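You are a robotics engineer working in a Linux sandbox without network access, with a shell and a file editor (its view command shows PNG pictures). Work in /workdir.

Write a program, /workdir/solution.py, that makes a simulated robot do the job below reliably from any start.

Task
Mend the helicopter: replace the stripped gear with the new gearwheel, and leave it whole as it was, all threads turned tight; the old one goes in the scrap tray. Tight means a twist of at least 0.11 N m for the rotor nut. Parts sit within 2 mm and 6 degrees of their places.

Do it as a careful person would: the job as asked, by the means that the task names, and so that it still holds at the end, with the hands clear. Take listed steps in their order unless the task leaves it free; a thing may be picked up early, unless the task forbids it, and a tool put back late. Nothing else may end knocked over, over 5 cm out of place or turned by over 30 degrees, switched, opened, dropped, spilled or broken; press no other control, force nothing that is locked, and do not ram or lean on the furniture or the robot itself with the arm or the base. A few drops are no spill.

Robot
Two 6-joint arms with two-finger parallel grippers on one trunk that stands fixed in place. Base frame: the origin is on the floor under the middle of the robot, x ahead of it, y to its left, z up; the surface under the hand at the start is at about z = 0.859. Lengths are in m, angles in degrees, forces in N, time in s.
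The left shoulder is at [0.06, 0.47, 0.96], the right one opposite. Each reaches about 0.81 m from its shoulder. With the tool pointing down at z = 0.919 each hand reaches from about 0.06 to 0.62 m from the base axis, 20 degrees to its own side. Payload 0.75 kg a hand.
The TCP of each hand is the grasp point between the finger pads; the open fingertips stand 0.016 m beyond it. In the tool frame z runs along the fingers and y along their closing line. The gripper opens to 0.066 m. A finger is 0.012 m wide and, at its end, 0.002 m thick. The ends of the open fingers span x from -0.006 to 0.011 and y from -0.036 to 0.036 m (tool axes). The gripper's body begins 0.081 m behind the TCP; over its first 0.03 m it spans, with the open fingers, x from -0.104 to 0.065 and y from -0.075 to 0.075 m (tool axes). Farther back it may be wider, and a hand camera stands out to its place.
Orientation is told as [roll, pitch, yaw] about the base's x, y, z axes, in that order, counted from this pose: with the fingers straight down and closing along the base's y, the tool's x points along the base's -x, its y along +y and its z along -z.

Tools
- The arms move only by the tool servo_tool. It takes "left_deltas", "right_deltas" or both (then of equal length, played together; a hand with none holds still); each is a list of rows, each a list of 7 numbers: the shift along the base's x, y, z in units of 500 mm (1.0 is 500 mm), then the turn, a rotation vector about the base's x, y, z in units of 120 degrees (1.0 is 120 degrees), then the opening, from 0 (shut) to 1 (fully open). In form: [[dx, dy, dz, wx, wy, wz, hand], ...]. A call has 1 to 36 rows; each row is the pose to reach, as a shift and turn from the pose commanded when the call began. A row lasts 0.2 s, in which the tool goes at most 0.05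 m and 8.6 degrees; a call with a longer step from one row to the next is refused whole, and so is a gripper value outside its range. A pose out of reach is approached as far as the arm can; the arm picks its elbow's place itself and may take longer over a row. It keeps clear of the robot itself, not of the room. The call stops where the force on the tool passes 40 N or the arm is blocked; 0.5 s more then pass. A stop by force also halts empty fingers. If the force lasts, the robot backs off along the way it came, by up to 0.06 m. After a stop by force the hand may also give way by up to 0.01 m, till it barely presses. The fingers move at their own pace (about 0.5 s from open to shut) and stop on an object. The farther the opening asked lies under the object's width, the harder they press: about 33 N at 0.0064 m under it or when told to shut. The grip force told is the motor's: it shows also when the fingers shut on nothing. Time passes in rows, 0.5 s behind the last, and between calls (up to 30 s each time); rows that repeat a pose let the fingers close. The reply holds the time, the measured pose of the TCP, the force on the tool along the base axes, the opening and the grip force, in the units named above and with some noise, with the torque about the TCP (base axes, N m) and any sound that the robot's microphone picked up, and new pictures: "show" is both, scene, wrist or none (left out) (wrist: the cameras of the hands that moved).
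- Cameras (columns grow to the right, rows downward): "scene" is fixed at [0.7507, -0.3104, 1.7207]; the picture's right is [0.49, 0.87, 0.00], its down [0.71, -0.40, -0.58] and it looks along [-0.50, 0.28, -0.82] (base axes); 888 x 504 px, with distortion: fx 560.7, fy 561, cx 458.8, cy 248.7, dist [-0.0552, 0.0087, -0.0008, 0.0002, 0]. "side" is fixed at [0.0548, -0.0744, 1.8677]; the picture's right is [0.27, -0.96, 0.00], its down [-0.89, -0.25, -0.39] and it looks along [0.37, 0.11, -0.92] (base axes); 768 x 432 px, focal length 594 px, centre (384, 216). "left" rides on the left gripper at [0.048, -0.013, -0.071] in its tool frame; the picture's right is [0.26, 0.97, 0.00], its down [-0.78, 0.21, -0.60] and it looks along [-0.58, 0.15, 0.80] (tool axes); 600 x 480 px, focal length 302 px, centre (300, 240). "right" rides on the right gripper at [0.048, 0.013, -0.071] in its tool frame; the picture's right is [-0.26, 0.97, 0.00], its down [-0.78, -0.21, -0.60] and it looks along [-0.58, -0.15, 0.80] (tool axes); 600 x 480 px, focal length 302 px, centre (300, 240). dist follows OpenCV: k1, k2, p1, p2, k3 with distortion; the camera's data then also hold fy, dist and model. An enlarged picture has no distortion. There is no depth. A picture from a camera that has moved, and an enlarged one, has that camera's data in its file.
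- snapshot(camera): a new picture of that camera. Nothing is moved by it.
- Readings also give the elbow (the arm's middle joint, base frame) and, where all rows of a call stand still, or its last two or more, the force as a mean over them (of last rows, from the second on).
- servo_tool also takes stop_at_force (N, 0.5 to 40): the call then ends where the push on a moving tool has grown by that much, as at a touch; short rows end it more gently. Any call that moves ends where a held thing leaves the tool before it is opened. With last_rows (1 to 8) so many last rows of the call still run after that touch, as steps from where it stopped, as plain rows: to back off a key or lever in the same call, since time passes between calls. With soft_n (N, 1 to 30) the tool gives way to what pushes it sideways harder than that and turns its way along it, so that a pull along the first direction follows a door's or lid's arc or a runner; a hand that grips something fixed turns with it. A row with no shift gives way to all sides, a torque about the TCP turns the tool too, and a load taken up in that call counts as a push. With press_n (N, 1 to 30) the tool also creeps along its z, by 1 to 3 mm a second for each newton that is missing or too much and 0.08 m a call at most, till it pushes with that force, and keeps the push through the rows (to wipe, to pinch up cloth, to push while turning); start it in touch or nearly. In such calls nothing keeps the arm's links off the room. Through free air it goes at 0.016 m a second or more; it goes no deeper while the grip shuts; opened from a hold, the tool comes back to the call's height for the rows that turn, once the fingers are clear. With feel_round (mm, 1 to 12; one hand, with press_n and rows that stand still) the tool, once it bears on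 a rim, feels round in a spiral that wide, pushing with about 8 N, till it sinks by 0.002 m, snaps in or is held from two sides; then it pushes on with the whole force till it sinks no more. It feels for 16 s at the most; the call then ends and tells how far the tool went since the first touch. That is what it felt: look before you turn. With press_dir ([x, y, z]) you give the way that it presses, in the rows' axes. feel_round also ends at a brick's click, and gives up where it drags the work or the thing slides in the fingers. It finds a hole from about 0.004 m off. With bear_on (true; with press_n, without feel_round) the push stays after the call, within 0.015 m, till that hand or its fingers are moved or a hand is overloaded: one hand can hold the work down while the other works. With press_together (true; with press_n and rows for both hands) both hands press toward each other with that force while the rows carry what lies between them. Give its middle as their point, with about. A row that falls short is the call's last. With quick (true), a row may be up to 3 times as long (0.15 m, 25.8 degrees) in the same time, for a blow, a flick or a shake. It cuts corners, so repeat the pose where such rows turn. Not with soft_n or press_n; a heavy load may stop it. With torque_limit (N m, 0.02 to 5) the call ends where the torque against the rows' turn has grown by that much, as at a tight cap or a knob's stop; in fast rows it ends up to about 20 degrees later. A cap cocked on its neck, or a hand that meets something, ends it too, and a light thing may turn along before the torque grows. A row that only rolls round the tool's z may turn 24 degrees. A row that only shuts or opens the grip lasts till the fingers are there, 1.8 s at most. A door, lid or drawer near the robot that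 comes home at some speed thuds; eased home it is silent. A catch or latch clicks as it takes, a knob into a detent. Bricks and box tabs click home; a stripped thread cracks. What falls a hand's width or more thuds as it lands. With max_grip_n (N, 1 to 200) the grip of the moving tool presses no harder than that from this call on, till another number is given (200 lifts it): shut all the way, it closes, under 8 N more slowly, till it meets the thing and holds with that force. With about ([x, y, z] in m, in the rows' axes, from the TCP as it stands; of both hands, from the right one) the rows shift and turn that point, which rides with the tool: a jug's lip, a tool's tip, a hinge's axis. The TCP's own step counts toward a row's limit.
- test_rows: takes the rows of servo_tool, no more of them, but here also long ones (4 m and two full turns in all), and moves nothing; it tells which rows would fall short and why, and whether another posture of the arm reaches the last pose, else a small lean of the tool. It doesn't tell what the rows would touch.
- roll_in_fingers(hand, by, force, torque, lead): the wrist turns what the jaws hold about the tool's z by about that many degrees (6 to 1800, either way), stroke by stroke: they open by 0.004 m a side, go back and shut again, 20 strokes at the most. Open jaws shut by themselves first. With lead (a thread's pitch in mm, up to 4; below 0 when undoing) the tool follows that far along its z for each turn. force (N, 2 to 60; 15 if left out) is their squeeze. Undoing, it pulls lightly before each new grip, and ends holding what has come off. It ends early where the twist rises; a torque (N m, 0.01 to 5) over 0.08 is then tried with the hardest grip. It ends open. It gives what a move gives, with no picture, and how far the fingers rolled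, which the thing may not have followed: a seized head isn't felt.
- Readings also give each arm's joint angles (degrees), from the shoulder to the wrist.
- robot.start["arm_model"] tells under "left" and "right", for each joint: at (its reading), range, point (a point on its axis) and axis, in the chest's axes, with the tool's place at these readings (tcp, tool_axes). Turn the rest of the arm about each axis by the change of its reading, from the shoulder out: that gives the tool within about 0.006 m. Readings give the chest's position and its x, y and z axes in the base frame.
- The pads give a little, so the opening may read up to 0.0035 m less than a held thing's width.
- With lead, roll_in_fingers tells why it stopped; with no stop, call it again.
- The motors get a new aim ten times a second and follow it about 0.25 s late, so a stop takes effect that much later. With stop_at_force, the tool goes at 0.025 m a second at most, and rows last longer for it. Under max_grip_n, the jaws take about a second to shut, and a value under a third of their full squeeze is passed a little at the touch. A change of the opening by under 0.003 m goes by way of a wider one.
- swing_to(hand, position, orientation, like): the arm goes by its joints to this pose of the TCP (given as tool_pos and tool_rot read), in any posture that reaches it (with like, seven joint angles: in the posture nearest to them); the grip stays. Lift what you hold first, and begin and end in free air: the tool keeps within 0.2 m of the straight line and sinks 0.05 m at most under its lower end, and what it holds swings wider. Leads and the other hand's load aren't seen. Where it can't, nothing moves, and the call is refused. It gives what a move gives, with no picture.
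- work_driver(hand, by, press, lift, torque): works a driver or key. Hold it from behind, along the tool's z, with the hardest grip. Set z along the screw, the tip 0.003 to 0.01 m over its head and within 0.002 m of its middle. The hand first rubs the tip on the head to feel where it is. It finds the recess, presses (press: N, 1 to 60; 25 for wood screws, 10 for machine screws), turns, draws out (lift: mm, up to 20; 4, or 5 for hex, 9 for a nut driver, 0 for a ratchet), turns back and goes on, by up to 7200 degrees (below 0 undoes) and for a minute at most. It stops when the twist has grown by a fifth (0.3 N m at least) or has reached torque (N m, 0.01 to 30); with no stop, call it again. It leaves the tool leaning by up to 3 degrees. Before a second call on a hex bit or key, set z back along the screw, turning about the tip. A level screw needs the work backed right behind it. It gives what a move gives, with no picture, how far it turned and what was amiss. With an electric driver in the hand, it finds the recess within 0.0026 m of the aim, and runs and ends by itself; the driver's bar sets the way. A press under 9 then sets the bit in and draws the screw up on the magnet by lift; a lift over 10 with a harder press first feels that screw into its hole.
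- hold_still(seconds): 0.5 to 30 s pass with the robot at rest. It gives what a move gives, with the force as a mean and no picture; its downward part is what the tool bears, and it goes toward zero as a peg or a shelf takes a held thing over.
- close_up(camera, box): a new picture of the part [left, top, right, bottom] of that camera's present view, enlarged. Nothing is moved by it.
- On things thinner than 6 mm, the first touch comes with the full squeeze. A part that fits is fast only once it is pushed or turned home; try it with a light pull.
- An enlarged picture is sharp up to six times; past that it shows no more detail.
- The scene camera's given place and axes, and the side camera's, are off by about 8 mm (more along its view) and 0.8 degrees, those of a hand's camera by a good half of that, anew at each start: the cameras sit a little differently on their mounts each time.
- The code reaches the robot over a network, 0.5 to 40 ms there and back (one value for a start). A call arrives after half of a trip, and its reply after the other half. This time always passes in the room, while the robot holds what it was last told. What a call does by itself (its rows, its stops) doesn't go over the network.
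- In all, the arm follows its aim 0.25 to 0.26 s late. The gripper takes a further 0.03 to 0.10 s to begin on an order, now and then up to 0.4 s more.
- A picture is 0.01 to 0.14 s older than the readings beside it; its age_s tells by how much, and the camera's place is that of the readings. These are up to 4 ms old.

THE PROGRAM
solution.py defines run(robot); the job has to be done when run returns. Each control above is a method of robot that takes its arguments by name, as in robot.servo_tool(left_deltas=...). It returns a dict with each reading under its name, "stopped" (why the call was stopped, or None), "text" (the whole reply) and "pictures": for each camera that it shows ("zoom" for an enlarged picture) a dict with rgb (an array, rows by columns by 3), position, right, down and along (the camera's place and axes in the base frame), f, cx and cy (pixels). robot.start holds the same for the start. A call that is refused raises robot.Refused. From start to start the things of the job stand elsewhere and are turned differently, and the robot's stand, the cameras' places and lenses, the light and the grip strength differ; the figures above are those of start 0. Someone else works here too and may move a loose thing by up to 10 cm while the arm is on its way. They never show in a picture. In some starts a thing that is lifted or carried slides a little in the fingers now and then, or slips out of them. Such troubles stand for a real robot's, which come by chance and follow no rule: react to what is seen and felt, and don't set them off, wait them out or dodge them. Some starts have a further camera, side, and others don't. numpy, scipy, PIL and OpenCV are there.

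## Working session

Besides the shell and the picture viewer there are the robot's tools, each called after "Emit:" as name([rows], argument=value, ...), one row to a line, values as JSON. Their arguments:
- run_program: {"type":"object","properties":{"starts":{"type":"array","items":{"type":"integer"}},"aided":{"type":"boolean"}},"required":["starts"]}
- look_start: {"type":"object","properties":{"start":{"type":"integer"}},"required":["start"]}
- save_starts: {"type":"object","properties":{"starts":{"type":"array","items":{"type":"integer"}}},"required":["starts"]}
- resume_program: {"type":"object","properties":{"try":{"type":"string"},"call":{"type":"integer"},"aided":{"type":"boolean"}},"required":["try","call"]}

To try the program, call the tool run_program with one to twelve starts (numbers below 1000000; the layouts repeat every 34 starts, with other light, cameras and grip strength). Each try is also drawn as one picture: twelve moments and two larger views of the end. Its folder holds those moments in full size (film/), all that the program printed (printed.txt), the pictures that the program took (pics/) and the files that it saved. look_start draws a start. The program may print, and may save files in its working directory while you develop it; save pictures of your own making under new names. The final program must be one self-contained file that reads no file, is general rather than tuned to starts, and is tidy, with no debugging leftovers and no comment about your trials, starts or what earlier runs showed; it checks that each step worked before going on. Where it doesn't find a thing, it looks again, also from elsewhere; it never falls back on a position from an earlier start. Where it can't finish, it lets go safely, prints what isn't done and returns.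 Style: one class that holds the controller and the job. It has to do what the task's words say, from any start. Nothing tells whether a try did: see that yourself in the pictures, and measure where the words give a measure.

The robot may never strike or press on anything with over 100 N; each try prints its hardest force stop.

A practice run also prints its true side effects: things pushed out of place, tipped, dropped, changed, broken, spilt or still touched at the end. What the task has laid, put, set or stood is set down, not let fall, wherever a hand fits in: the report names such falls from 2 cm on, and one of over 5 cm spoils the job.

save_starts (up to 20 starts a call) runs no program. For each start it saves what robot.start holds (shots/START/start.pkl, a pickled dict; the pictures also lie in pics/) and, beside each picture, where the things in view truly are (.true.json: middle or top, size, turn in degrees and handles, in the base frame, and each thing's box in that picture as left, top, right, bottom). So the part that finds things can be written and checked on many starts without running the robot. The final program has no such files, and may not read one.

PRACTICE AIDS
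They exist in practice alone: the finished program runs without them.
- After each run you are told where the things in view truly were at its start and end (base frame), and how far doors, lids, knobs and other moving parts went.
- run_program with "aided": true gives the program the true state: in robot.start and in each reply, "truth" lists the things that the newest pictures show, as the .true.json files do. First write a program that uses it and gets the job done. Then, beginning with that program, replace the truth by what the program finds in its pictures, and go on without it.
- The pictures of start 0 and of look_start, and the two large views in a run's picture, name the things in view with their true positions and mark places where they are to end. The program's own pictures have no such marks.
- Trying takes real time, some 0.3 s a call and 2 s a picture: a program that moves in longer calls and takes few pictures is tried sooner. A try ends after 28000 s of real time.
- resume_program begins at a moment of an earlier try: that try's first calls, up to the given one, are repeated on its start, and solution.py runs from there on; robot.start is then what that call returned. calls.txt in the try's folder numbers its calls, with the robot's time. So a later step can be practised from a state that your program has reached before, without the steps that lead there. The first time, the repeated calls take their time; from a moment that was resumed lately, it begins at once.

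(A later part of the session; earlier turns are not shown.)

Emit:
run_program(starts=[214,215,216,217,218,219,220,221,222,223,224,225], aided=true)

```text
start 214: the program ran to its end; ended at 644 s after 308 calls; force stops 0; side effects: none; picture: runs/031_start214/film.png
truly, at the start (base frame, m): gearwheel middle [0.322, 0.199, 0.876], turned 179.0 degrees; bearing bridge middle [0.448, 0.12, 0.945], turned -90.0 degrees; swashplate middle [0.448, 0.12, 0.961], turned -90.0 degrees; rotor head middle [0.448, 0.12, 0.985], turned -90.0 degrees; rotor nut middle [0.448, 0.12, 1.006], turned -90.0 degrees; stripped gear middle [0.448, 0.12, 0.928], turned -90.0 degrees; scrap tray top [0.413, -0.265, 0.872], turned -90.0 degrees; model helicopter middle [0.448, 0.042, 0.938], turned -90.0 degrees; scrap tray middle [0.413, -0.265, 0.881], turned -90.0 degrees; nut driver middle [0.605, 0.27, 0.877], turned 180.0 degrees
truly, at the end (base frame, m): gearwheel middle [0.322, 0.199, 0.876], turned 179.0 degrees; bearing bridge middle [0.555, 0.471, 0.875], turned 90.0 degrees; swashplate middle [0.485, 0.327, 0.877], turned 0.0 degrees; rotor head middle [0.428, 0.46, 0.883], turned -91.0 degrees; rotor nut middle [0.528, 0.362, 0.874], turned 9.0 degrees; stripped gear middle [0.436, -0.021, 0.876], turned -121.0 degrees; scrap tray top [0.413, -0.265, 0.872], turned -90.0 degrees; white battery plug middle [0.607, 0.56, 0.872], turned 179.0 degrees; white battery minus lead middle [0.609, 0.633, 0.872]; white battery plus lead middle [0.616, 0.633, 0.872]; scrap tray middle [0.413, -0.265, 0.881], turned -90.0 degrees
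truly, parts that move: pitch stick turns from 0 (shut) to 27 (open) degrees: -0 at the start, -0 to -0 on the way, -0 at the end; roll gimbal turns from 0 (shut) to 25 (open) degrees: 0 at the start, 0 to 0 on the way, 0 at the end; tape measure hook slides from 0 (shut) to 50 (open) mm: -0 at the start, -0 to -0 on the way, -0 at the end; rear left motor turns from 0 (shut) to 360 (open) degrees: -0 at the start, -0 to -0 on the way, -0 at the end; throttle stick turns from -27 (shut) to 27 (open) degrees: -27 at the start, -27 to -27 on the way, -27 at the end; transmitter power switch turns from -12 (shut) to 12 (open) degrees: -12 at the start, -12 to -12 on the way, -12 at the end; temperature dial turns from 0 (shut) to 240 (open) degrees: 0 at the start, 0 to 0 on the way, 0 at the end; fume fan switch turns from -12 (shut) to 12 (open) degrees: -12 at the start, -12 to -12 on the way, -12 at the end
Trying again: the old gear was not where it had been.
Stopped: the old gear is out of reach. Not done: put the old gear in the scrap tray; mount the new gear; mount the bridge; see that the helicopter stands in its place; mount the swashplate; mount the rotor head; start the nut; tighten the nut; see that all parts sit right.

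start 215: the program ran to its end; ended at 1353 s after 725 calls; force stops 0; side effects: none; picture: runs/031_start215/film.png
truly, at the start (base frame, m): gearwheel middle [0.333, 0.252, 0.876], turned 39.0 degrees; bearing bridge middle [0.448, 0.12, 0.945], turned -90.0 degrees; swashplate middle [0.448, 0.12, 0.961], turned -90.0 degrees; rotor head middle [0.448, 0.12, 0.985], turned -90.0 degrees; rotor nut middle [0.448, 0.12, 1.006], turned -90.0 degrees; stripped gear middle [0.448, 0.12, 0.928], turned -90.0 degrees; scrap tray top [0.413, -0.265, 0.872], turned -90.0 degrees; model helicopter middle [0.448, 0.042, 0.938], turned -90.0 degrees; scrap tray middle [0.413, -0.265, 0.881], turned -90.0 degrees; brass wool ball middle [0.62, -0.04, 0.888], turned -90.0 degrees; nut driver middle [0.605, 0.27, 0.877], turned 180.0 degrees
truly, at the end (base frame, m): gearwheel middle [0.441, 0.121, 0.928], turned 26.0 degrees; bearing bridge middle [0.441, 0.121, 0.945], turned -93.0 degrees; swashplate middle [0.441, 0.121, 0.961], turned -93.0 degrees; rotor head middle [0.441, 0.121, 0.985], turned -94.0 degrees; rotor nut middle [0.441, 0.121, 1.006], turned 139.0 degrees; stripped gear middle [0.414, -0.267, 0.88], turned -147.0 degrees; scrap tray top [0.413, -0.265, 0.872], turned -90.0 degrees; white battery plug middle [0.607, 0.56, 0.872], turned 179.0 degrees; white battery minus lead middle [0.609, 0.633, 0.872]; white battery plus lead middle [0.616, 0.633, 0.872]; scrap tray middle [0.413, -0.265, 0.881], turned -90.0 degrees; flight battery middle [0.608, 0.729, 0.883], turned -91.0 degrees
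truly, parts that move: pitch stick turns from 0 (shut) to 27 (open) degrees: -0 at the start, -0 to -0 on the way, -0 at the end; roll gimbal turns from 0 (shut) to 25 (open) degrees: 0 at the start, 0 to 0 on the way, 0 at the end; tape measure hook slides from 0 (shut) to 50 (open) mm: -0 at the start, -0 to -0 on the way, -0 at the end; rear left motor turns from 0 (shut) to 360 (open) degrees: -0 at the start, -0 to -0 on the way, -0 at the end; temperature dial turns from 0 (shut) to 240 (open) degrees: 0 at the start, 0 to 0 on the way, 0 at the end; transmitter power switch turns from -12 (shut) to 12 (open) degrees: -12 at the start, -12 to -12 on the way, -12 at the end; throttle stick turns from -27 (shut) to 27 (open) degrees: -27 at the start, -27 to -27 on the way, -27 at the end; top steel drawer cabinet drawer slides from 0 (shut) to 315 (open) mm: 0 at the start, 0 to 0 on the way, 0 at the end
Trying again: the left hand does not get to its place.
The nut is tight at about 0.20 N m.
The helicopter is mended.

start 216: the program ran to its end; ended at 1377 s after 725 calls; force stops 0; side effects: none; picture: runs/031_start216/film.png
truly, at the start (base frame, m): gearwheel middle [0.313, 0.32, 0.876], turned 41.0 degrees; bearing bridge middle [0.398, 0.12, 0.945], turned -90.0 degrees; swashplate middle [0.398, 0.12, 0.961], turned -90.0 degrees; rotor head middle [0.398, 0.12, 0.985], turned -90.0 degrees; rotor nut middle [0.398, 0.12, 1.006], turned -90.0 degrees; stripped gear middle [0.398, 0.12, 0.928], turned -90.0 degrees; scrap tray top [0.363, -0.265, 0.872], turned -90.0 degrees; model helicopter middle [0.398, 0.042, 0.938], turned -90.0 degrees; scrap tray middle [0.363, -0.265, 0.881], turned -90.0 degrees; nut driver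 middle [0.555, 0.27, 0.877], turned 180.0 degrees; speed controller board middle [0.59, 0.14, 0.882], turned -90.0 degrees; brass wool ball middle [0.57, -0.04, 0.888], turned -90.0 degrees
truly, at the end (base frame, m): gearwheel middle [0.4, 0.122, 0.928], turned 28.0 degrees; bearing bridge middle [0.4, 0.122, 0.945], turned -91.0 degrees; swashplate middle [0.4, 0.122, 0.961], turned -92.0 degrees; rotor head middle [0.4, 0.122, 0.985], turned -92.0 degrees; rotor nut middle [0.4, 0.122, 1.006], turned 149.0 degrees; stripped gear middle [0.364, -0.263, 0.88], turned -120.0 degrees; scrap tray top [0.363, -0.265, 0.872], turned -90.0 degrees; white battery plug middle [0.557, 0.56, 0.872], turned 179.0 degrees; white battery minus lead middle [0.559, 0.633, 0.872]; white battery plus lead middle [0.566, 0.633, 0.872]; flight battery middle [0.558, 0.729, 0.883], turned -91.0 degrees; scrap tray middle [0.363, -0.265, 0.881], turned -90.0 degrees; blue battery plug middle [0.61, 0.51, 0.872], turned 1.0 degrees; orange battery plug middle [0.631, 0.6, 0.872], turned -178.0 degrees; blue battery plus lead middle [0.603, 0.437, 0.872]
truly, parts that move: pitch stick turns from 0 (shut) to 27 (open) degrees: -0 at the start, -0 to -0 on the way, -0 at the end; roll gimbal turns from 0 (shut) to 25 (open) degrees: 0 at the start, 0 to 0 on the way, 0 at the end; rear left motor turns from 0 (shut) to 360 (open) degrees: -0 at the start, -0 to -0 on the way, -0 at the end; tape measure hook slides from 0 (shut) to 50 (open) mm: -0 at the start, -0 to -0 on the way, -0 at the end; temperature dial turns from 0 (shut) to 240 (open) degrees: 0 at the start, 0 to 0 on the way, 0 at the end; throttle stick turns from -27 (shut) to 27 (open) degrees: -27 at the start, -27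 to -27 on the way, -27 at the end; transmitter power switch turns from -12 (shut) to 12 (open) degrees: -12 at the start, -12 to -12 on the way, -12 at the end; yaw gimbal turns from 0 (shut) to 25 (open) degrees: 0 at the start, 0 to 0 on the way, 0 at the end
Trying again: the bridge does not sit right.
The nut is tight at about 0.20 N m.
The helicopter is mended.

start 217: the program ran to its end; ended at 1253 s after 677 calls; force stops 0; side effects: none; picture: runs/031_start217/film.png
truly, at the start (base frame, m): gearwheel middle [0.302, 0.259, 0.876], turned 5.0 degrees; bearing bridge middle [0.398, 0.07, 0.945], turned -90.0 degrees; swashplate middle [0.398, 0.07, 0.961], turned -90.0 degrees; rotor head middle [0.398, 0.07, 0.985], turned -90.0 degrees; rotor nut middle [0.398, 0.07, 1.006], turned -90.0 degrees; stripped gear middle [0.398, 0.07, 0.928], turned -90.0 degrees; scrap tray top [0.363, -0.315, 0.872], turned -90.0 degrees; model helicopter middle [0.398, -0.008, 0.938], turned -90.0 degrees; scrap tray middle [0.363, -0.315, 0.881], turned -90.0 degrees; nut driver middle [0.555, 0.22, 0.877], turned 180.0 degrees; speed controller board middle [0.59, 0.09, 0.882], turned -90.0 degrees; flight battery middle [0.615, 0.291, 0.883], turned 91.0 degrees
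truly, at the end (base frame, m): gearwheel middle [0.39, 0.082, 0.928], turned -31.0 degrees; bearing bridge middle [0.391, 0.082, 0.945], turned -91.0 degrees; swashplate middle [0.39, 0.082, 0.961], turned -91.0 degrees; rotor head middle [0.39, 0.082, 0.985], turned -91.0 degrees; rotor nut middle [0.39, 0.082, 1.006], turned 109.0 degrees; stripped gear middle [0.37, -0.322, 0.88], turned -89.0 degrees; scrap tray top [0.363, -0.315, 0.872], turned -90.0 degrees; scrap tray middle [0.363, -0.315, 0.881], turned -90.0 degrees; white battery minus lead middle [0.559, 0.583, 0.872]; white battery plug middle [0.557, 0.51, 0.872], turned 179.0 degrees; white battery plus lead middle [0.566, 0.583, 0.872]; flight battery middle [0.558, 0.679, 0.883], turned -91.0 degrees; blue battery plug middle [0.61, 0.46, 0.872], turned 1.0 degrees; orange battery plug middle [0.631, 0.55, 0.872], turned -178.0 degrees; orange battery minus lead middle [0.629, 0.623, 0.872]; tape measure middle [0.504, 0.854, 0.881], turned -114.0 degrees
truly, parts that move: pitch stick turns from 0 (shut) to 27 (open) degrees: -0 at the start, -0 to -0 on the way, -0 at the end; roll gimbal turns from 0 (shut) to 25 (open) degrees: 0 at the start, 0 to 0 on the way, 0 at the end; tape measure hook slides from 0 (shut) to 50 (open) mm: -0 at the start, -0 to -0 on the way, -0 at the end; rear left motor turns from 0 (shut) to 360 (open) degrees: -0 at the start, -0 to -0 on the way, -0 at the end; temperature dial turns from 0 (shut) to 240 (open) degrees: 0 at the start, 0 to 0 on the way, 0 at the end; throttle stick turns from -27 (shut) to 27 (open) degrees: -27 at the start, -27 to -27 on the way, -27 at the end; transmitter power switch turns from -12 (shut) to 12 (open) degrees: -12 at the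 start, -12 to -12 on the way, -12 at the end; charge current dial turns from 0 (shut) to 240 (open) degrees: 0 at the start, 0 to 0 on the way, 0 at the end
Trying again: the fingers missed the old gear.
The nut is tight at about 0.20 N m.
The helicopter is mended.

start 218: the program ran to its end; ended at 1456 s after 734 calls; force stops 0; side effects: none; picture: runs/031_start218/film.png
truly, at the start (base frame, m): gearwheel middle [0.286, 0.335, 0.876], turned -115.0 degrees; bearing bridge middle [0.398, 0.17, 0.945], turned -90.0 degrees; swashplate middle [0.398, 0.17, 0.961], turned -90.0 degrees; rotor head middle [0.398, 0.17, 0.985], turned -90.0 degrees; rotor nut middle [0.398, 0.17, 1.006], turned -90.0 degrees; stripped gear middle [0.398, 0.17, 0.928], turned -90.0 degrees; scrap tray top [0.363, -0.215, 0.872], turned -90.0 degrees; model helicopter middle [0.398, 0.092, 0.938], turned -90.0 degrees; nut driver middle [0.555, 0.32, 0.877], turned 180.0 degrees; scrap tray middle [0.363, -0.215, 0.881], turned -90.0 degrees; speed controller board middle [0.59, 0.19, 0.882], turned -90.0 degrees; flight battery middle [0.615, 0.391, 0.883], turned 91.0 degrees; blue battery plus lead middle [0.603, 0.487, 0.872]
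truly, at the end (base frame, m): gearwheel middle [0.394, 0.172, 0.928], turned -153.0 degrees; bearing bridge middle [0.394, 0.171, 0.945], turned -93.0 degrees; swashplate middle [0.394, 0.172, 0.961], turned -94.0 degrees; rotor head middle [0.394, 0.171, 0.985], turned -94.0 degrees; rotor nut middle [0.394, 0.171, 1.006], turned 83.0 degrees; stripped gear middle [0.364, -0.213, 0.88], turned -150.0 degrees; scrap tray top [0.363, -0.215, 0.872], turned -90.0 degrees; white battery plug middle [0.557, 0.61, 0.872], turned 179.0 degrees; white battery minus lead middle [0.559, 0.683, 0.872]; white battery plus lead middle [0.566, 0.683, 0.872]; blue battery plug middle [0.61, 0.56, 0.872], turned 1.0 degrees; blue battery plus lead middle [0.603, 0.487, 0.872]; flight battery middle [0.558, 0.779, 0.883], turned -91.0 degrees; blue battery minus lead middle [0.611, 0.487, 0.872]; orange battery plug middle [0.631, 0.65, 0.872], turned -178.0 degrees; nut driver middle [0.555, 0.32, 0.877], turned 180.0 degrees
truly, parts that move: pitch stick turns from 0 (shut) to 27 (open) degrees: -0 at the start, -0 to -0 on the way, -0 at the end; tape measure hook slides from 0 (shut) to 50 (open) mm: -0 at the start, -0 to -0 on the way, -0 at the end; roll gimbal turns from 0 (shut) to 25 (open) degrees: 0 at the start, 0 to 0 on the way, 0 at the end; temperature dial turns from 0 (shut) to 240 (open) degrees: 0 at the start, 0 to 0 on the way, 0 at the end; soldering station switch turns from -12 (shut) to 12 (open) degrees: -12 at the start, -12 to -12 on the way, -12 at the end; charge button slides from 0 (shut) to 2 (open) mm: -0 at the start, -0 to -0 on the way, -0 at the end; throttle stick turns from -27 (shut) to 27 (open) degrees: -27 at the start, -27 to -27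 on the way, -27 at the end; transmitter power switch turns from -12 (shut) to 12 (open) degrees: -12 at the start, -12 to -12 on the way, -12 at the end
Trying again: the swashplate was not where it had been.
The nut is tight at about 0.21 N m.
The helicopter is mended.

start 219: the program ran to its end; ended at 1237 s after 652 calls; force stops 0; side effects: none; picture: runs/031_start219/film.png
truly, at the start (base frame, m): gearwheel middle [0.331, 0.292, 0.876], turned 152.0 degrees; bearing bridge middle [0.448, 0.22, 0.945], turned -90.0 degrees; swashplate middle [0.448, 0.22, 0.961], turned -90.0 degrees; rotor head middle [0.448, 0.22, 0.985], turned -90.0 degrees; rotor nut middle [0.448, 0.22, 1.006], turned -90.0 degrees; stripped gear middle [0.448, 0.22, 0.928], turned -90.0 degrees; scrap tray top [0.413, -0.165, 0.872], turned -90.0 degrees; model helicopter middle [0.448, 0.142, 0.938], turned -90.0 degrees; nut driver middle [0.605, 0.37, 0.877], turned 180.0 degrees; speed controller board middle [0.64, 0.24, 0.882], turned -90.0 degrees; flight battery middle [0.665, 0.441, 0.883], turned 91.0 degrees; scrap tray middle [0.413, -0.165, 0.881], turned -90.0 degrees; blue battery plus lead middle [0.653, 0.537, 0.872]
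truly, at the end (base frame, m): gearwheel middle [0.44, 0.227, 0.928], turned 146.0 degrees; bearing bridge middle [0.44, 0.227, 0.945], turned -94.0 degrees; swashplate middle [0.44, 0.227, 0.961], turned -94.0 degrees; rotor head middle [0.44, 0.227, 0.985], turned -95.0 degrees; rotor nut middle [0.44, 0.227, 1.006], turned 94.0 degrees; stripped gear middle [0.418, -0.165, 0.88], turned -93.0 degrees; scrap tray top [0.413, -0.165, 0.872], turned -90.0 degrees; model helicopter middle [0.435, 0.15, 0.938], turned -94.0 degrees; nut driver middle [0.605, 0.37, 0.877], turned 180.0 degrees
truly, parts that move: temperature dial turns from 0 (shut) to 240 (open) degrees: 0 at the start, 0 to 0 on the way, 0 at the end; soldering station switch turns from -12 (shut) to 12 (open) degrees: -12 at the start, -12 to -12 on the way, -12 at the end; pitch stick turns from 0 (shut) to 27 (open) degrees: -0 at the start, -0 to -0 on the way, -0 at the end; roll gimbal turns from 0 (shut) to 25 (open) degrees: 0 at the start, 0 to 0 on the way, 0 at the end; tape measure hook slides from 0 (shut) to 50 (open) mm: -0 at the start, -0 to -0 on the way, -0 at the end; throttle stick turns from -27 (shut) to 27 (open) degrees: -27 at the start, -27 to -27 on the way, -27 at the end; transmitter power switch turns from -12 (shut) to 12 (open) degrees: -12 at the start, -12 to -12 on the way, -12 at the end; yaw gimbal turns from 0 (shut) to 25 (open) degrees: 0 at the start, 0 to 0 on the way, 0 at the end
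The nut is tight at about 0.22 N m.
The helicopter is mended.

start 220: the program ran to its end; ended at 1236 s after 661 calls; force stops 0; side effects: none; picture: runs/031_start220/film.png
truly, at the start (base frame, m): gearwheel middle [0.288, 0.351, 0.876], turned 15.0 degrees; bearing bridge middle [0.398, 0.22, 0.945], turned -90.0 degrees; swashplate middle [0.398, 0.22, 0.961], turned -90.0 degrees; rotor head middle [0.398, 0.22, 0.985], turned -90.0 degrees; rotor nut middle [0.398, 0.22, 1.006], turned -90.0 degrees; stripped gear middle [0.398, 0.22, 0.928], turned -90.0 degrees; scrap tray top [0.363, -0.165, 0.872], turned -90.0 degrees; model helicopter middle [0.398, 0.142, 0.938], turned -90.0 degrees; scrap tray middle [0.363, -0.165, 0.881], turned -90.0 degrees; nut driver middle [0.555, 0.37, 0.877], turned 180.0 degrees; speed controller board middle [0.59, 0.24, 0.882], turned -90.0 degrees
truly, at the end (base frame, m): gearwheel middle [0.385, 0.229, 0.928], turned 27.0 degrees; bearing bridge middle [0.385, 0.229, 0.945], turned -94.0 degrees; swashplate middle [0.385, 0.229, 0.961], turned -94.0 degrees; rotor head middle [0.385, 0.229, 0.985], turned -94.0 degrees; rotor nut middle [0.385, 0.229, 1.006], turned 102.0 degrees; stripped gear middle [0.357, -0.162, 0.88], turned -32.0 degrees; scrap tray top [0.363, -0.165, 0.872], turned -90.0 degrees; white battery plug middle [0.557, 0.66, 0.872], turned 179.0 degrees; blue battery plus lead middle [0.603, 0.537, 0.872]; nut driver middle [0.555, 0.37, 0.877], turned 180.0 degrees; blue battery plug middle [0.61, 0.61, 0.872], turned 1.0 degrees; model helicopter middle [0.38, 0.152, 0.938], turned -94.0 degrees; blue battery minus lead middle [0.611, 0.537, 0.872]; flight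 battery middle [0.615, 0.441, 0.883], turned 91.0 degrees
truly, parts that move: pitch stick turns from 0 (shut) to 27 (open) degrees: -0 at the start, -0 to -0 on the way, -0 at the end; tape measure hook slides from 0 (shut) to 50 (open) mm: -0 at the start, -0 to -0 on the way, -0 at the end; temperature dial turns from 0 (shut) to 240 (open) degrees: 0 at the start, 0 to 0 on the way, 0 at the end; roll gimbal turns from 0 (shut) to 25 (open) degrees: 0 at the start, 0 to 0 on the way, 0 at the end; transmitter power switch turns from -12 (shut) to 12 (open) degrees: -12 at the start, -12 to -12 on the way, -12 at the end; throttle stick turns from -27 (shut) to 27 (open) degrees: -27 at the start, -27 to -27 on the way, -27 at the end; stop button slides from 0 (shut) to 2 (open) mm: -0 at the start, -0 to -0 on the way, -0 at the end; charge current dial turns from 0 (shut) to 240 (open) degrees: 0 at the start, 0 to 0 on the way, 0 at the end
The nut is tight at about 0.22 N m.
The helicopter is mended.

start 221: the program ran to its end; ended at 1293 s after 685 calls; force stops 0; side effects: none; picture: runs/031_start221/film.png
truly, at the start (base frame, m): gearwheel middle [0.42, 0.48, 0.876], turned -146.0 degrees; bearing bridge middle [0.448, 0.27, 0.945], turned -90.0 degrees; swashplate middle [0.448, 0.27, 0.961], turned -90.0 degrees; rotor head middle [0.448, 0.27, 0.985], turned -90.0 degrees; rotor nut middle [0.448, 0.27, 1.006], turned -90.0 degrees; stripped gear middle [0.448, 0.27, 0.928], turned -90.0 degrees; scrap tray top [0.413, -0.115, 0.872], turned -90.0 degrees; model helicopter middle [0.448, 0.192, 0.938], turned -90.0 degrees; nut driver middle [0.605, 0.42, 0.877], turned 180.0 degrees
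truly, at the end (base frame, m): gearwheel middle [0.442, 0.269, 0.928], turned 147.0 degrees; bearing bridge middle [0.442, 0.269, 0.945], turned -93.0 degrees; swashplate middle [0.442, 0.269, 0.961], turned -93.0 degrees; rotor head middle [0.442, 0.269, 0.985], turned -93.0 degrees; rotor nut middle [0.442, 0.269, 1.006], turned 103.0 degrees; stripped gear middle [0.413, -0.114, 0.88], turned -89.0 degrees; scrap tray top [0.413, -0.115, 0.872], turned -90.0 degrees; model helicopter middle [0.438, 0.191, 0.938], turned -93.0 degrees; nut driver middle [0.605, 0.42, 0.877], turned 180.0 degrees; white battery plug middle [0.607, 0.71, 0.872], turned 179.0 degrees
truly, parts that move: temperature dial turns from 0 (shut) to 240 (open) degrees: 0 at the start, 0 to 0 on the way, 0 at the end; pitch stick turns from 0 (shut) to 27 (open) degrees: -0 at the start, -0 to -0 on the way, -0 at the end; tape measure hook slides from 0 (shut) to 50 (open) mm: -0 at the start, -0 to -0 on the way, -0 at the end; throttle stick turns from -27 (shut) to 27 (open) degrees: -27 at the start, -27 to -27 on the way, -27 at the end; soldering station switch turns from -12 (shut) to 12 (open) degrees: -12 at the start, -12 to -12 on the way, -12 at the end; transmitter power switch turns from -12 (shut) to 12 (open) degrees: -12 at the start, -12 to -12 on the way, -12 at the end; fume fan switch turns from -12 (shut) to 12 (open) degrees: -12 at the start, -12 to -12 on the way, -12 at the end; fan rotor turns from 0 (shut) to 360 (open) degrees: 0 at the start, 0 to 0 on the way, 0 at the end
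300 SLIP new gear g 6.9 height 31 on mast [-30. 202.] moved (tool x,y) [5. 4.] ([0.419, 0.477, 0.876], 0)
Trying again: the new gear slipped out of the fingers.
The nut is tight at about 0.26 N m.
The helicopter is mended.

start 222: the program ran to its end; ended at 1225 s after 655 calls; force stops 0; side effects: none; picture: runs/031_start222/film.png
truly, at the start (base frame, m): gearwheel middle [0.3, 0.277, 0.876], turned -100.0 degrees; bearing bridge middle [0.398, 0.12, 0.945], turned -90.0 degrees; swashplate middle [0.398, 0.12, 0.961], turned -90.0 degrees; rotor head middle [0.398, 0.12, 0.985], turned -90.0 degrees; rotor nut middle [0.398, 0.12, 1.006], turned -90.0 degrees; stripped gear middle [0.398, 0.12, 0.928], turned -90.0 degrees; scrap tray top [0.363, -0.265, 0.872], turned -90.0 degrees; model helicopter middle [0.398, 0.042, 0.938], turned -90.0 degrees; scrap tray middle [0.363, -0.265, 0.881], turned -90.0 degrees; brass wool ball middle [0.57, -0.04, 0.888], turned -90.0 degrees; nut driver middle [0.555, 0.27, 0.877], turned 180.0 degrees; speed controller board middle [0.59, 0.14, 0.882], turned -90.0 degrees; flight battery middle [0.615, 0.341, 0.883], turned 91.0 degrees; soldering iron stand middle [0.635, -0.04, 0.889], turned -90.0 degrees
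truly, at the end (base frame, m): gearwheel middle [0.388, 0.123, 0.928], turned -95.0 degrees; bearing bridge middle [0.387, 0.124, 0.945], turned -95.0 degrees; swashplate middle [0.387, 0.123, 0.961], turned -95.0 degrees; rotor head middle [0.387, 0.124, 0.985], turned -95.0 degrees; rotor nut middle [0.388, 0.124, 1.006], turned 129.0 degrees; stripped gear middle [0.364, -0.265, 0.88], turned -98.0 degrees; scrap tray top [0.363, -0.265, 0.872], turned -90.0 degrees; scrap tray middle [0.363, -0.265, 0.881], turned -90.0 degrees; blue battery plus lead middle [0.603, 0.437, 0.872]; blue battery minus lead middle [0.611, 0.437, 0.872]
truly, parts that move: pitch stick turns from 0 (shut) to 27 (open) degrees: -0 at the start, -0 to -0 on the way, -0 at the end; roll gimbal turns from 0 (shut) to 25 (open) degrees: 0 at the start, 0 to 0 on the way, 0 at the end; throttle stick turns from -27 (shut) to 27 (open) degrees: -27 at the start, -27 to -27 on the way, -27 at the end; tape measure hook slides from 0 (shut) to 50 (open) mm: -0 at the start, -0 to -0 on the way, -0 at the end; rear left motor turns from 0 (shut) to 360 (open) degrees: -0 at the start, -0 to -0 on the way, -0 at the end; temperature dial turns from 0 (shut) to 240 (open) degrees: 0 at the start, 0 to 0 on the way, 0 at the end; transmitter power switch turns from -12 (shut) to 12 (open) degrees: -12 at the start, -12 to -12 on the way, -12 at the end; yaw gimbal turns from 0 (shut) to 25 (open) degrees: 0 at the start, 0 to 0 on the way, 0 at the end
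The nut is tight at about 0.21 N m.
The helicopter is mended.

start 223: the program ran to its end; ended at 1246 s after 660 calls; force stops 0; side effects: none; picture: runs/031_start223/film.png
truly, at the start (base frame, m): gearwheel middle [0.285, 0.194, 0.876], turned 55.0 degrees; bearing bridge middle [0.398, 0.17, 0.945], turned -90.0 degrees; swashplate middle [0.398, 0.17, 0.961], turned -90.0 degrees; rotor head middle [0.398, 0.17, 0.985], turned -90.0 degrees; rotor nut middle [0.398, 0.17, 1.006], turned -90.0 degrees; stripped gear middle [0.398, 0.17, 0.928], turned -90.0 degrees; scrap tray top [0.363, -0.215, 0.872], turned -90.0 degrees; model helicopter middle [0.398, 0.092, 0.938], turned -90.0 degrees; nut driver middle [0.555, 0.32, 0.877], turned 180.0 degrees; scrap tray middle [0.363, -0.215, 0.881], turned -90.0 degrees; flight battery middle [0.615, 0.391, 0.883], turned 91.0 degrees; speed controller board middle [0.59, 0.19, 0.882], turned -90.0 degrees; blue battery plus lead middle [0.603, 0.487, 0.872]; blue battery minus lead middle [0.611, 0.487, 0.872]; pitch stick middle [0.718, 0.356, 0.928], turned to -0.0 degrees (shut 0.0, open 27.0)
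truly, at the end (base frame, m): gearwheel middle [0.389, 0.17, 0.928], turned 94.0 degrees; bearing bridge middle [0.389, 0.17, 0.945], turned -86.0 degrees; swashplate middle [0.389, 0.17, 0.961], turned -86.0 degrees; rotor head middle [0.389, 0.17, 0.985], turned -87.0 degrees; rotor nut middle [0.389, 0.17, 1.006], turned 137.0 degrees; stripped gear middle [0.368, -0.215, 0.88], turned -119.0 degrees; scrap tray top [0.363, -0.215, 0.872], turned -90.0 degrees; white battery plug middle [0.557, 0.61, 0.872], turned 179.0 degrees; white battery plus lead middle [0.566, 0.683, 0.872]; blue battery plug middle [0.61, 0.56, 0.872], turned 1.0 degrees; blue battery plus lead middle [0.603, 0.487, 0.872]; blue battery minus lead middle [0.611, 0.487, 0.872]; orange battery plug middle [0.631, 0.65, 0.872], turned -178.0 degrees; nut driver middle [0.555, 0.32, 0.877], turned 180.0 degrees
truly, parts that move: pitch stick turns from 0 (shut) to 27 (open) degrees: -0 at the start, -0 to -0 on the way, -0 at the end; throttle stick turns from -27 (shut) to 27 (open) degrees: -27 at the start, -27 to -27 on the way, -27 at the end; tape measure hook slides from 0 (shut) to 50 (open) mm: -0 at the start, -0 to -0 on the way, -0 at the end; roll gimbal turns from 0 (shut) to 25 (open) degrees: 0 at the start, 0 to 0 on the way, 0 at the end; temperature dial turns from 0 (shut) to 240 (open) degrees: 0 at the start, 0 to 0 on the way, 0 at the end; soldering station switch turns from -12 (shut) to 12 (open) degrees: -12 at the start, -12 to -12 on the way, -12 at the end; charge current dial turns from 0 (shut) to 240 (open) degrees: 0 at the start, 0 to 0 on the way, 0 at the end; transmitter power switch turns from -12 (shut) to 12 (open) degrees: -12 at the start, -12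 to -12 on the way, -12 at the end
The nut is tight at about 0.20 N m.
The helicopter is mended.

start 224: the program ran to its end; ended at 1382 s after 737 calls; force stops 0; side effects: none; picture: runs/031_start224/film.png
truly, at the start (base frame, m): gearwheel middle [0.489, 0.363, 0.876], turned 13.0 degrees; bearing bridge middle [0.448, 0.12, 0.945], turned -90.0 degrees; swashplate middle [0.448, 0.12, 0.961], turned -90.0 degrees; rotor head middle [0.448, 0.12, 0.985], turned -90.0 degrees; rotor nut middle [0.448, 0.12, 1.006], turned -90.0 degrees; stripped gear middle [0.448, 0.12, 0.928], turned -90.0 degrees; scrap tray top [0.413, -0.265, 0.872], turned -90.0 degrees; model helicopter middle [0.448, 0.042, 0.938], turned -90.0 degrees; scrap tray middle [0.413, -0.265, 0.881], turned -90.0 degrees; brass wool ball middle [0.62, -0.04, 0.888], turned -90.0 degrees; nut driver middle [0.605, 0.27, 0.877], turned 180.0 degrees
truly, at the end (base frame, m): gearwheel middle [0.434, 0.127, 0.928], turned -31.0 degrees; bearing bridge middle [0.434, 0.127, 0.945], turned -90.0 degrees; swashplate middle [0.435, 0.127, 0.961], turned -91.0 degrees; rotor head middle [0.435, 0.127, 0.985], turned -91.0 degrees; rotor nut middle [0.435, 0.127, 1.006], turned 100.0 degrees; stripped gear middle [0.413, -0.264, 0.88], turned -151.0 degrees; scrap tray top [0.413, -0.265, 0.872], turned -90.0 degrees; scrap tray middle [0.413, -0.265, 0.881], turned -90.0 degrees
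truly, parts that move: pitch stick turns from 0 (shut) to 27 (open) degrees: -0 at the start, -0 to -0 on the way, -0 at the end; roll gimbal turns from 0 (shut) to 25 (open) degrees: 0 at the start, 0 to 0 on the way, 0 at the end; tape measure hook slides from 0 (shut) to 50 (open) mm: -0 at the start, -0 to -0 on the way, -0 at the end; rear left motor turns from 0 (shut) to 360 (open) degrees: -0 at the start, -0 to -0 on the way, -0 at the end; throttle stick turns from -27 (shut) to 27 (open) degrees: -27 at the start, -27 to -27 on the way, -27 at the end; transmitter power switch turns from -12 (shut) to 12 (open) degrees: -12 at the start, -12 to -12 on the way, -12 at the end; yaw gimbal turns from 0 (shut) to 25 (open) degrees: 0 at the start, 0 to 0 on the way, 0 at the end; soldering station switch turns from -12 (shut) to 12 (open) degrees: -12 at the start, -12 to -12 on the way, -12 at the end
283 SLIP old gear g 7.8 height 35 on mast [ -88. -122.] moved (tool x,y) [ 5. -7.] ([0.369, -0.009, 0.876], 0)
Trying again: the old gear slipped out of the fingers.
The nut is tight at about 0.19 N m.
The helicopter is mended.

start 225: the program ran to its end; ended at 1411 s after 737 calls; force stops 0; side effects: none; picture: runs/031_start225/film.png
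truly, at the start (base frame, m): gearwheel middle [0.413, 0.334, 0.876], turned 126.0 degrees; bearing bridge middle [0.398, 0.12, 0.945], turned -90.0 degrees; swashplate middle [0.398, 0.12, 0.961], turned -90.0 degrees; rotor head middle [0.398, 0.12, 0.985], turned -90.0 degrees; rotor nut middle [0.398, 0.12, 1.006], turned -90.0 degrees; stripped gear middle [0.398, 0.12, 0.928], turned -90.0 degrees; scrap tray top [0.363, -0.265, 0.872], turned -90.0 degrees; model helicopter middle [0.398, 0.042, 0.938], turned -90.0 degrees; scrap tray middle [0.363, -0.265, 0.881], turned -90.0 degrees; nut driver middle [0.555, 0.27, 0.877], turned 180.0 degrees; speed controller board middle [0.59, 0.14, 0.882], turned -90.0 degrees; flight battery middle [0.615, 0.341, 0.883], turned 91.0 degrees
truly, at the end (base frame, m): gearwheel middle [0.393, 0.119, 0.928], turned 84.0 degrees; bearing bridge middle [0.393, 0.12, 0.945], turned -97.0 degrees; swashplate middle [0.393, 0.119, 0.961], turned -97.0 degrees; rotor head middle [0.393, 0.119, 0.985], turned -97.0 degrees; rotor nut middle [0.393, 0.119, 1.006], turned 37.0 degrees; stripped gear middle [0.364, -0.263, 0.88], turned -91.0 degrees; scrap tray top [0.363, -0.265, 0.872], turned -90.0 degrees; white battery plug middle [0.557, 0.56, 0.872], turned 179.0 degrees; white battery minus lead middle [0.559, 0.633, 0.872]; white battery plus lead middle [0.566, 0.633, 0.872]; flight battery middle [0.558, 0.729, 0.883], turned -91.0 degrees; scrap tray middle [0.363, -0.265, 0.881], turned -90.0 degrees; blue battery plug middle [0.61, 0.51, 0.872], turned 1.0 degrees; orange battery plug middle [0.631, 0.6, 0.872], turned -178.0 degrees; blue battery plus lead middle [0.603, 0.437, 0.872]; orange battery minus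 lead middle [0.629, 0.673, 0.872]
truly, parts that move: pitch stick turns from 0 (shut) to 27 (open) degrees: -0 at the start, -0 to -0 on the way, -0 at the end; roll gimbal turns from 0 (shut) to 25 (open) degrees: 0 at the start, 0 to 0 on the way, 0 at the end; throttle stick turns from -27 (shut) to 27 (open) degrees: -27 at the start, -27 to -27 on the way, -27 at the end; tape measure hook slides from 0 (shut) to 50 (open) mm: -0 at the start, -0 to -0 on the way, -0 at the end; temperature dial turns from 0 (shut) to 240 (open) degrees: 0 at the start, 0 to 0 on the way, 0 at the end; transmitter power switch turns from -12 (shut) to 12 (open) degrees: -12 at the start, -12 to -12 on the way, -12 at the end; yaw gimbal turns from 0 (shut) to 25 (open) degrees: 0 at the start, 0 to 0 on the way, 0 at the end; fume fan switch turns from -12 (shut) to 12 (open) degrees: -12 at the start, -12 to -12 on the way, -12 at the end
Trying again: the bridge does not sit right.
The nut is tight at about 0.15 N m.
The helicopter is mended.
```

```bash
cd /workdir; sed -n '/STEP lay_aside old gear/,$p' runs/031_start214/trace.txt | cut -c1-190 | tail -32; for s in 215 216 225 217; do echo "== $s"; grep -B9 -A6 MISHAP runs/031_start$s/trace.txt | cut -c1-190; done
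```

```text
263   settle 0 [ 0.2  0.9 -1.2]
265   shut tip [-0.09  1.33 62.12] yaw -40.3 tilt 17.6 F [-1.6, 1.1, 1.1] Tz -0.03 w 19.0 g 23.8 
266   push miss [-0.3  0.2  1.3] foot [ 0.4  0.8 61.3] h -0.0 tip [-0.46  1.54 71.43] yaw -40.3 tilt 17.4 F [0.1, -0.6, -5.1] Tz 0.06 w 19.0 g 23.3 
267   push miss [-1.1  0.1 -0.1] foot [ -0.3   0.7 148.9] h -0.3 tip [ -1.19   1.48 159.03] yaw -40.6 tilt 17.6 F [-5.9, 6.0, -3.0] Tz 0.03 w 19.0 g 23.7 
269   see#61 old gear in left True [0.34, 0.35] [ 5.4  0.1 25.9] h -38.7 t 162.9 [0.442, 0.124, 1.026] -90.0 0
269   see#61 helicopter in None True [0.59] [432.9 116.1 867.3] h -0.8 t 0.0 [0.441, 0.046, 0.938] -90.0 0
270 spot ('left', 'old gear', True) [ -80. -113.] -31
273   see#63 old gear in left True [0.28, 0.28] [ 5.6  0.  25.7] h -38.5 t 162.3 [0.359, 0.012, 0.891] -120.0 1
274   push miss [0.6 0.  1.9] foot [ -79.6 -113.3   -0.3] h -30.1 tip [ -79.75 -112.85    9.79] yaw -70.9 tilt 17.8 F [-2.8, 4.0, 5.8] Tz 0.05 w 19.5 g 7.5 
278   see#64 old gear in None True [0.47, 0.47, 0.43] [351.5   3.7 867.6] h -31.2 t 0.0 [0.361, 0.01, 0.876] -121.0 0
278 STEP scrap_old_gear  t=569
283 fingers 0.79
285   see#66 helicopter in None True [0.09, 0.48] [438.3 125.  867.4] h 0.8 t 0.0 [0.441, 0.046, 0.938] -90.0 0
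287   see#67 helicopter in None True [0.42, 0.44] [437.7 127.9 867.4] h 0.1 t 0.0 [0.441, 0.046, 0.938] -90.0 0
289   see#68 helicopter in None True [0.46, 0.46] [438.6 128.1 867.4] h 0.9 t 0.0 [0.441, 0.046, 0.938] -90.0 0
291   see#69 helicopter in None True [0.45, 0.45] [438.5 129.  867.4] h 0.5 t 0.0 [0.441, 0.046, 0.938] -90.0 0
293   see#70 scrap tray in None True [0.58] [ 415.  -262.3  867.7] h 90.5 t 0.0 [0.413, -0.265, 0.881] -90.0 0
293 grip ('right', 'old gear', False) (60, 10)
296   see#71 old gear in None True [0.07, 0.61] [358.4  13.  867.4] h -30.4 t 0.0 [0.361, 0.01, 0.876] -121.0 0
298   see#72 old gear in None False [0.03, 0.02, 0.05] [358.4  13.  867.4] h -30.4 t 0.0 [0.436, -0.021, 0.876] -121.0 0
301   see#73 old gear in None True [-0.0, 0.03, 0.52] [438.7 -17.6 863.4] h 28.9 t 0.0 [0.436, -0.021, 0.876] -121.0 0
303   see#74 old gear in None True [0.5] [438.4 -18.1 864.2] h 29.2 t 0.0 [0.436, -0.021, 0.876] -121.0 0
303 MISHAP scrap_old_gear  the old gear was not where it had been
305   see#75 scrap tray in None True [0.62] [ 413.6 -262.7  867.7] h 90.5 t 0.0 [0.413, -0.265, 0.881] -90.0 0
305 grip ('right', 'old gear') None
305 grip ('right', 'old gear', True) None
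306 grip ('left', 'old gear', True) None
306 MISHAP scrap_old_gear  the old gear is out of reach
306 STEP unload left t=640
306 STEP rest left t=640
307 STEP unload right t=642
307 STEP rest right t=642
== 215
80   see#19 helicopter in None True [0.55] [442.5 108.6 868.3] h -1.2 t 0.0 [0.446, 0.042, 0.938] -90.0 0
80   see#19 nut/0 in helicopter True [0.61] [ -0.   -0.  133.9] h -0.0 t 0.0 [0.446, 0.12, 1.009] 92.0 0
82   settle 2 [-0.3 -0.3 -0.8]
84   shut tip [  3.46  -1.33 137.93] yaw 166.7 tilt 0.2 F [-4.3, 2.6, 0.7] Tz 0.01 w 23.5 g 31.2 
88   roll 300 turns 3.33 [35.0, -90.0, -90.0, -90.0] tip [  0.76  -4.71 138.27] yaw 106.3 tilt 0.4 F [-1.0, 0.3, 8.6] Tz -0.1 w 23.2 g 31.0 
93   roll -300 turns 3.33 [35.0, -90.0, -90.0, -90.0] tip [  3.55  -3.45 138.41] yaw 166.8 tilt 0.7 F [8.2, -7.8, 4.4] Tz 0.07 w 36.2 g 0.1 
94   see#20 helicopter in None True [0.54] [442.1 107.6 868.3] h -1.2 t 0.0 [0.446, 0.042, 0.938] -90.0 0
94   see#20 nut/0 in helicopter True [0.55] [ -0.1  -0.  134.7] h -0.0 t 0.1 [0.446, 0.119, 1.01] 35.0 0
103   settle 9 [ 0.3 -0.8  2.7]
103 MISHAP undo_nut  the left hand does not get to its place
106   see#21 helicopter in None True [0.54] [442.1 107.8 868.3] h -1.3 t 0.0 [0.446, 0.042, 0.938] -90.0 0
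106   see#21 nut/0 in helicopter True [0.61] [ -0.1   0.  134.5] h -0.0 t 0.1 [0.446, 0.119, 1.01] 35.0 0
108   see#22 helicopter in None True [0.53] [442.  107.8 868.3] h -1.3 t 0.0 [0.446, 0.042, 0.938] -90.0 0
108   see#22 nut/0 in helicopter True [0.6] [ -0.1   0.  134.5] h -0.0 t 0.2 [0.446, 0.119, 1.01] 35.0 0
109   settle 0 [-0.2  0.1  0. ]
111   shut tip [  2.24  -0.25 133.83] yaw 166.5 tilt 0.3 F [-2.5, 2.0, 0.3] Tz 0.0 w 24.5 g 30.6 
== 216
358   push miss [-0.2  0.4 -1. ] foot [ -0.2   0.4 136. ] h 0.2 tip [ -0.33   0.08 137.23] yaw -90.1 tilt 0.7 F [-9.4, 9.5, -5.1] Tz -0.08 w 19.5 g 22.6 
359   push miss [-0.6 -0.3  3.4] foot [  0.4  -0.4 126.4] h 0.1 tip [  0.24  -0.76 127.6 ] yaw -90.3 tilt 0.3 F [3.5, -5.0, 12.0] Tz 0.1 w 19.5 g 22.2 
360   push miss [ 0.5 -1.  -1.2] foot [ 0.6 -1.1 84.8] h -0.0 tip [ 0.47 -1.44 86.07] yaw -90.4 tilt 0.4 F [0.7, -0.4, 2.9] Tz 0.05 w 19.5 g 22.5 
361   see#82 bridge in left True [0.42, 0.51] [ 4.1  0.2 17.7] h -90.2 t 176.8 [0.399, 0.122, 0.958] -90.0 3
361   see#82 helicopter in None True [0.49] [409.  121.7 868.7] h -0.1 t 0.0 [0.399, 0.044, 0.938] -90.0 0
362   push miss [ 0.6 -0.4  0.3] foot [ 0.6 -0.4 83.3] h -0.3 tip [ 0.4  -1.48 85.06] yaw -90.6 tilt 3.3 F [8.8, -10.1, 2.1] Tz 0.06 w 19.5 g 22.0 
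363   push miss [ 1.5 -0.6  4. ] foot [ 1.5 -0.6 70.5] h 0.1 tip [ 1.36 -1.65 72.21] yaw -90.1 tilt 3.3 F [3.4, -3.2, 11.3] Tz -0.11 w 19.5 g 22.4 
367   see#83 helicopter in None True [0.47] [410.2 121.3 868.7] h -0.0 t 0.0 [0.4, 0.044, 0.938] -90.0 0
367   see#83 bridge in helicopter True [0.46, 0.46, 0.46] [ 0.2 -0.  71.4] h 0.1 t 0.1 [0.4, 0.121, 0.945] -90.0 0
368 MISHAP mount bridge the bridge does not sit right
368 grip ('left', 'bridge', False) (-90, 0)
371   see#85 helicopter in None True [0.46, 0.46] [410.3 121.  868.7] h 0.0 t 0.0 [0.4, 0.044, 0.938] -90.0 0
371   see#85 bridge in helicopter True [0.52] [ 0.3 -0.  72. ] h -0.1 t 0.1 [0.4, 0.121, 0.945] -90.0 0
373   see#86 helicopter in None True [0.47, 0.47] [410.7 120.8 868.7] h 0.1 t 0.0 [0.4, 0.044, 0.938] -90.0 0
373   see#86 bridge in helicopter True [0.47, 0.46, 0.47] [ 0.3 -0.1 71.2] h 0.1 t 0.1 [0.4, 0.121, 0.945] -90.0 0
378   settle 4 [0.  0.4 0.5]
== 225
343   push miss [ 1.1  0.5 -0.6] foot [  1.1   0.5 131.4] h 0.4 tip [  1.08   0.85 135.19] yaw -87.2 tilt 0.9 F [3.0, -4.0, 7.0] Tz 0.03 w 19.3 g 23.0 
344   push miss [0.1 0.2 1.4] foot [  0.1   0.1 124.4] h -0.1 tip [  0.07   0.44 128.24] yaw -87.7 tilt 0.7 F [8.5, -8.5, 2.5] Tz 0.1 w 19.3 g 22.6 
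345   push miss [ 1.3  0.3 -1.2] foot [ 1.3  0.4 84.8] h 0.3 tip [ 1.27  0.68 88.68] yaw -87.3 tilt 1.0 F [0.0, -0.1, 1.9] Tz -0.11 w 19.3 g 22.7 
346   see#82 bridge in left True [0.5] [ 2.6  0.  19.6] h -89.5 t 179.6 [0.397, 0.121, 0.96] -88.0 1
346   see#82 helicopter in None True [0.47] [401.1 121.2 867.2] h 2.1 t 0.1 [0.399, 0.044, 0.938] -88.0 0
347   push miss [-0.2 -0.2  1. ] foot [-0.2 -0.2 84. ] h 0.1 tip [-0.29  0.21 87.58] yaw -87.3 tilt 0.5 F [6.9, -9.1, 1.0] Tz 0.07 w 19.3 g 22.9 
348   push miss [ 0.7 -0.5  3.3] foot [ 0.7 -0.5 69.8] h 0.2 tip [ 0.65 -0.05 73.37] yaw -87.2 tilt 0.5 F [2.8, -3.6, 11.5] Tz 0.06 w 19.3 g 23.2 
352   see#83 helicopter in None True [0.46, 0.47] [401.  121.1 867.2] h 2.2 t 0.1 [0.399, 0.044, 0.938] -88.0 0
352   see#83 bridge in helicopter True [0.45, 0.44, 0.45] [ 0.1  0.  70.9] h 0.1 t 0.0 [0.397, 0.121, 0.945] -88.0 0
353 MISHAP mount bridge the bridge does not sit right
353 grip ('left', 'bridge', False) (-90, 0)
356   see#85 helicopter in None True [0.46, 0.46] [400.8 120.9 867.2] h 2.1 t 0.1 [0.399, 0.044, 0.938] -88.0 0
356   see#85 bridge in helicopter True [0.54] [ 0.1  0.  71.6] h -0.0 t 0.1 [0.397, 0.121, 0.945] -88.0 0
358   see#86 helicopter in None True [0.47] [401.4 120.9 867.2] h 2.3 t 0.1 [0.399, 0.044, 0.938] -88.0 0
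358   see#86 bridge in helicopter True [0.47, 0.47, 0.46] [ 0.2 -0.  71.3] h 0.2 t 0.1 [0.397, 0.121, 0.945] -88.0 0
361   settle 2 [-0.4  0.  -1.3]
== 217
258   see#56 helicopter in None True [0.46, 0.46] [401.1  73.7 868.8] h 0.8 t 0.0 [0.397, 0.0, 0.938] -89.0 0
260   see#57 helicopter in None True [0.49] [400.2  72.9 868.8] h 1.3 t 0.0 [0.397, 0.0, 0.938] -89.0 0
262   see#58 helicopter in None True [0.54] [400.3  72.9 868.8] h 1.2 t 0.0 [0.397, 0.0, 0.938] -89.0 0
264   see#59 scrap tray in None True [0.54] [ 370.8 -317.7  866.8] h 0.9 t 0.0 [0.363, -0.315, 0.881] -90.0 0
264 grip ('right', 'old gear', False) (0, 0)
267   see#60 old gear in None True [0.03, 0.53] [319.  -18.5 868.8] h 31.3 t 0.0 [0.313, -0.015, 0.876] -59.0 0
269   see#61 old gear in None True [0.01, 0.03, 0.48] [324.7 -75.9 868.2] h 33.9 t 5.1 [0.319, -0.076, 0.876] -59.0 0
271   settle 0 [-0.2  0.8  0.4]
273   shut tip [ -77.66 -148.97    9.51] yaw 0.2 tilt 0.4 F [2.9, 4.4, -0.7] Tz -0.05 w 0.0 g 6.5 
273 MISHAP scrap_old_gear  the fingers missed the old gear
277   see#62 scrap tray in None True [0.62] [ 373.2 -315.7  866.7] h 0.6 t 0.0 [0.363, -0.315, 0.881] -90.0 0
277 grip ('right', 'old gear', False) (60, 0)
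280   see#63 old gear in None True [0.01, 0.49] [ 327.1 -106.1  867.1] h 23.2 t 4.9 [0.32, -0.109, 0.876] -67.0 0
282   see#64 old gear in None True [0.37, 0.35, 0.36] [ 326.6 -105.5  867.2] h 22.5 t 4.4 [0.32, -0.109, 0.876] -67.0 0
285   settle 2 [ 0.8 -0.   0.9]
287   shut tip [ -77.59 -180.56    9.12] yaw 59.8 tilt 0.1 F [1.5, 1.8, 0.4] Tz -0.02 w 19.4 g 4.7 
```

```bash
cd /workdir/my; python3 dev.py ../runs/031_start214 3 '[71,72,73,74]'; cp m.png m1.png; python3 dev.py ../runs/031_start217 3 '[60,61,63]' ; cp m.png m2.png; python3 - <<'E'
import cv2,numpy as np
a,b=cv2.imread('m1.png'),cv2.imread('m2.png'); print(a.shape,b.shape); cv2.imwrite('m.png',np.vstack([a,b]))
E
```

```text
76
152
(960, 1800, 3) (480, 1800, 3)
```

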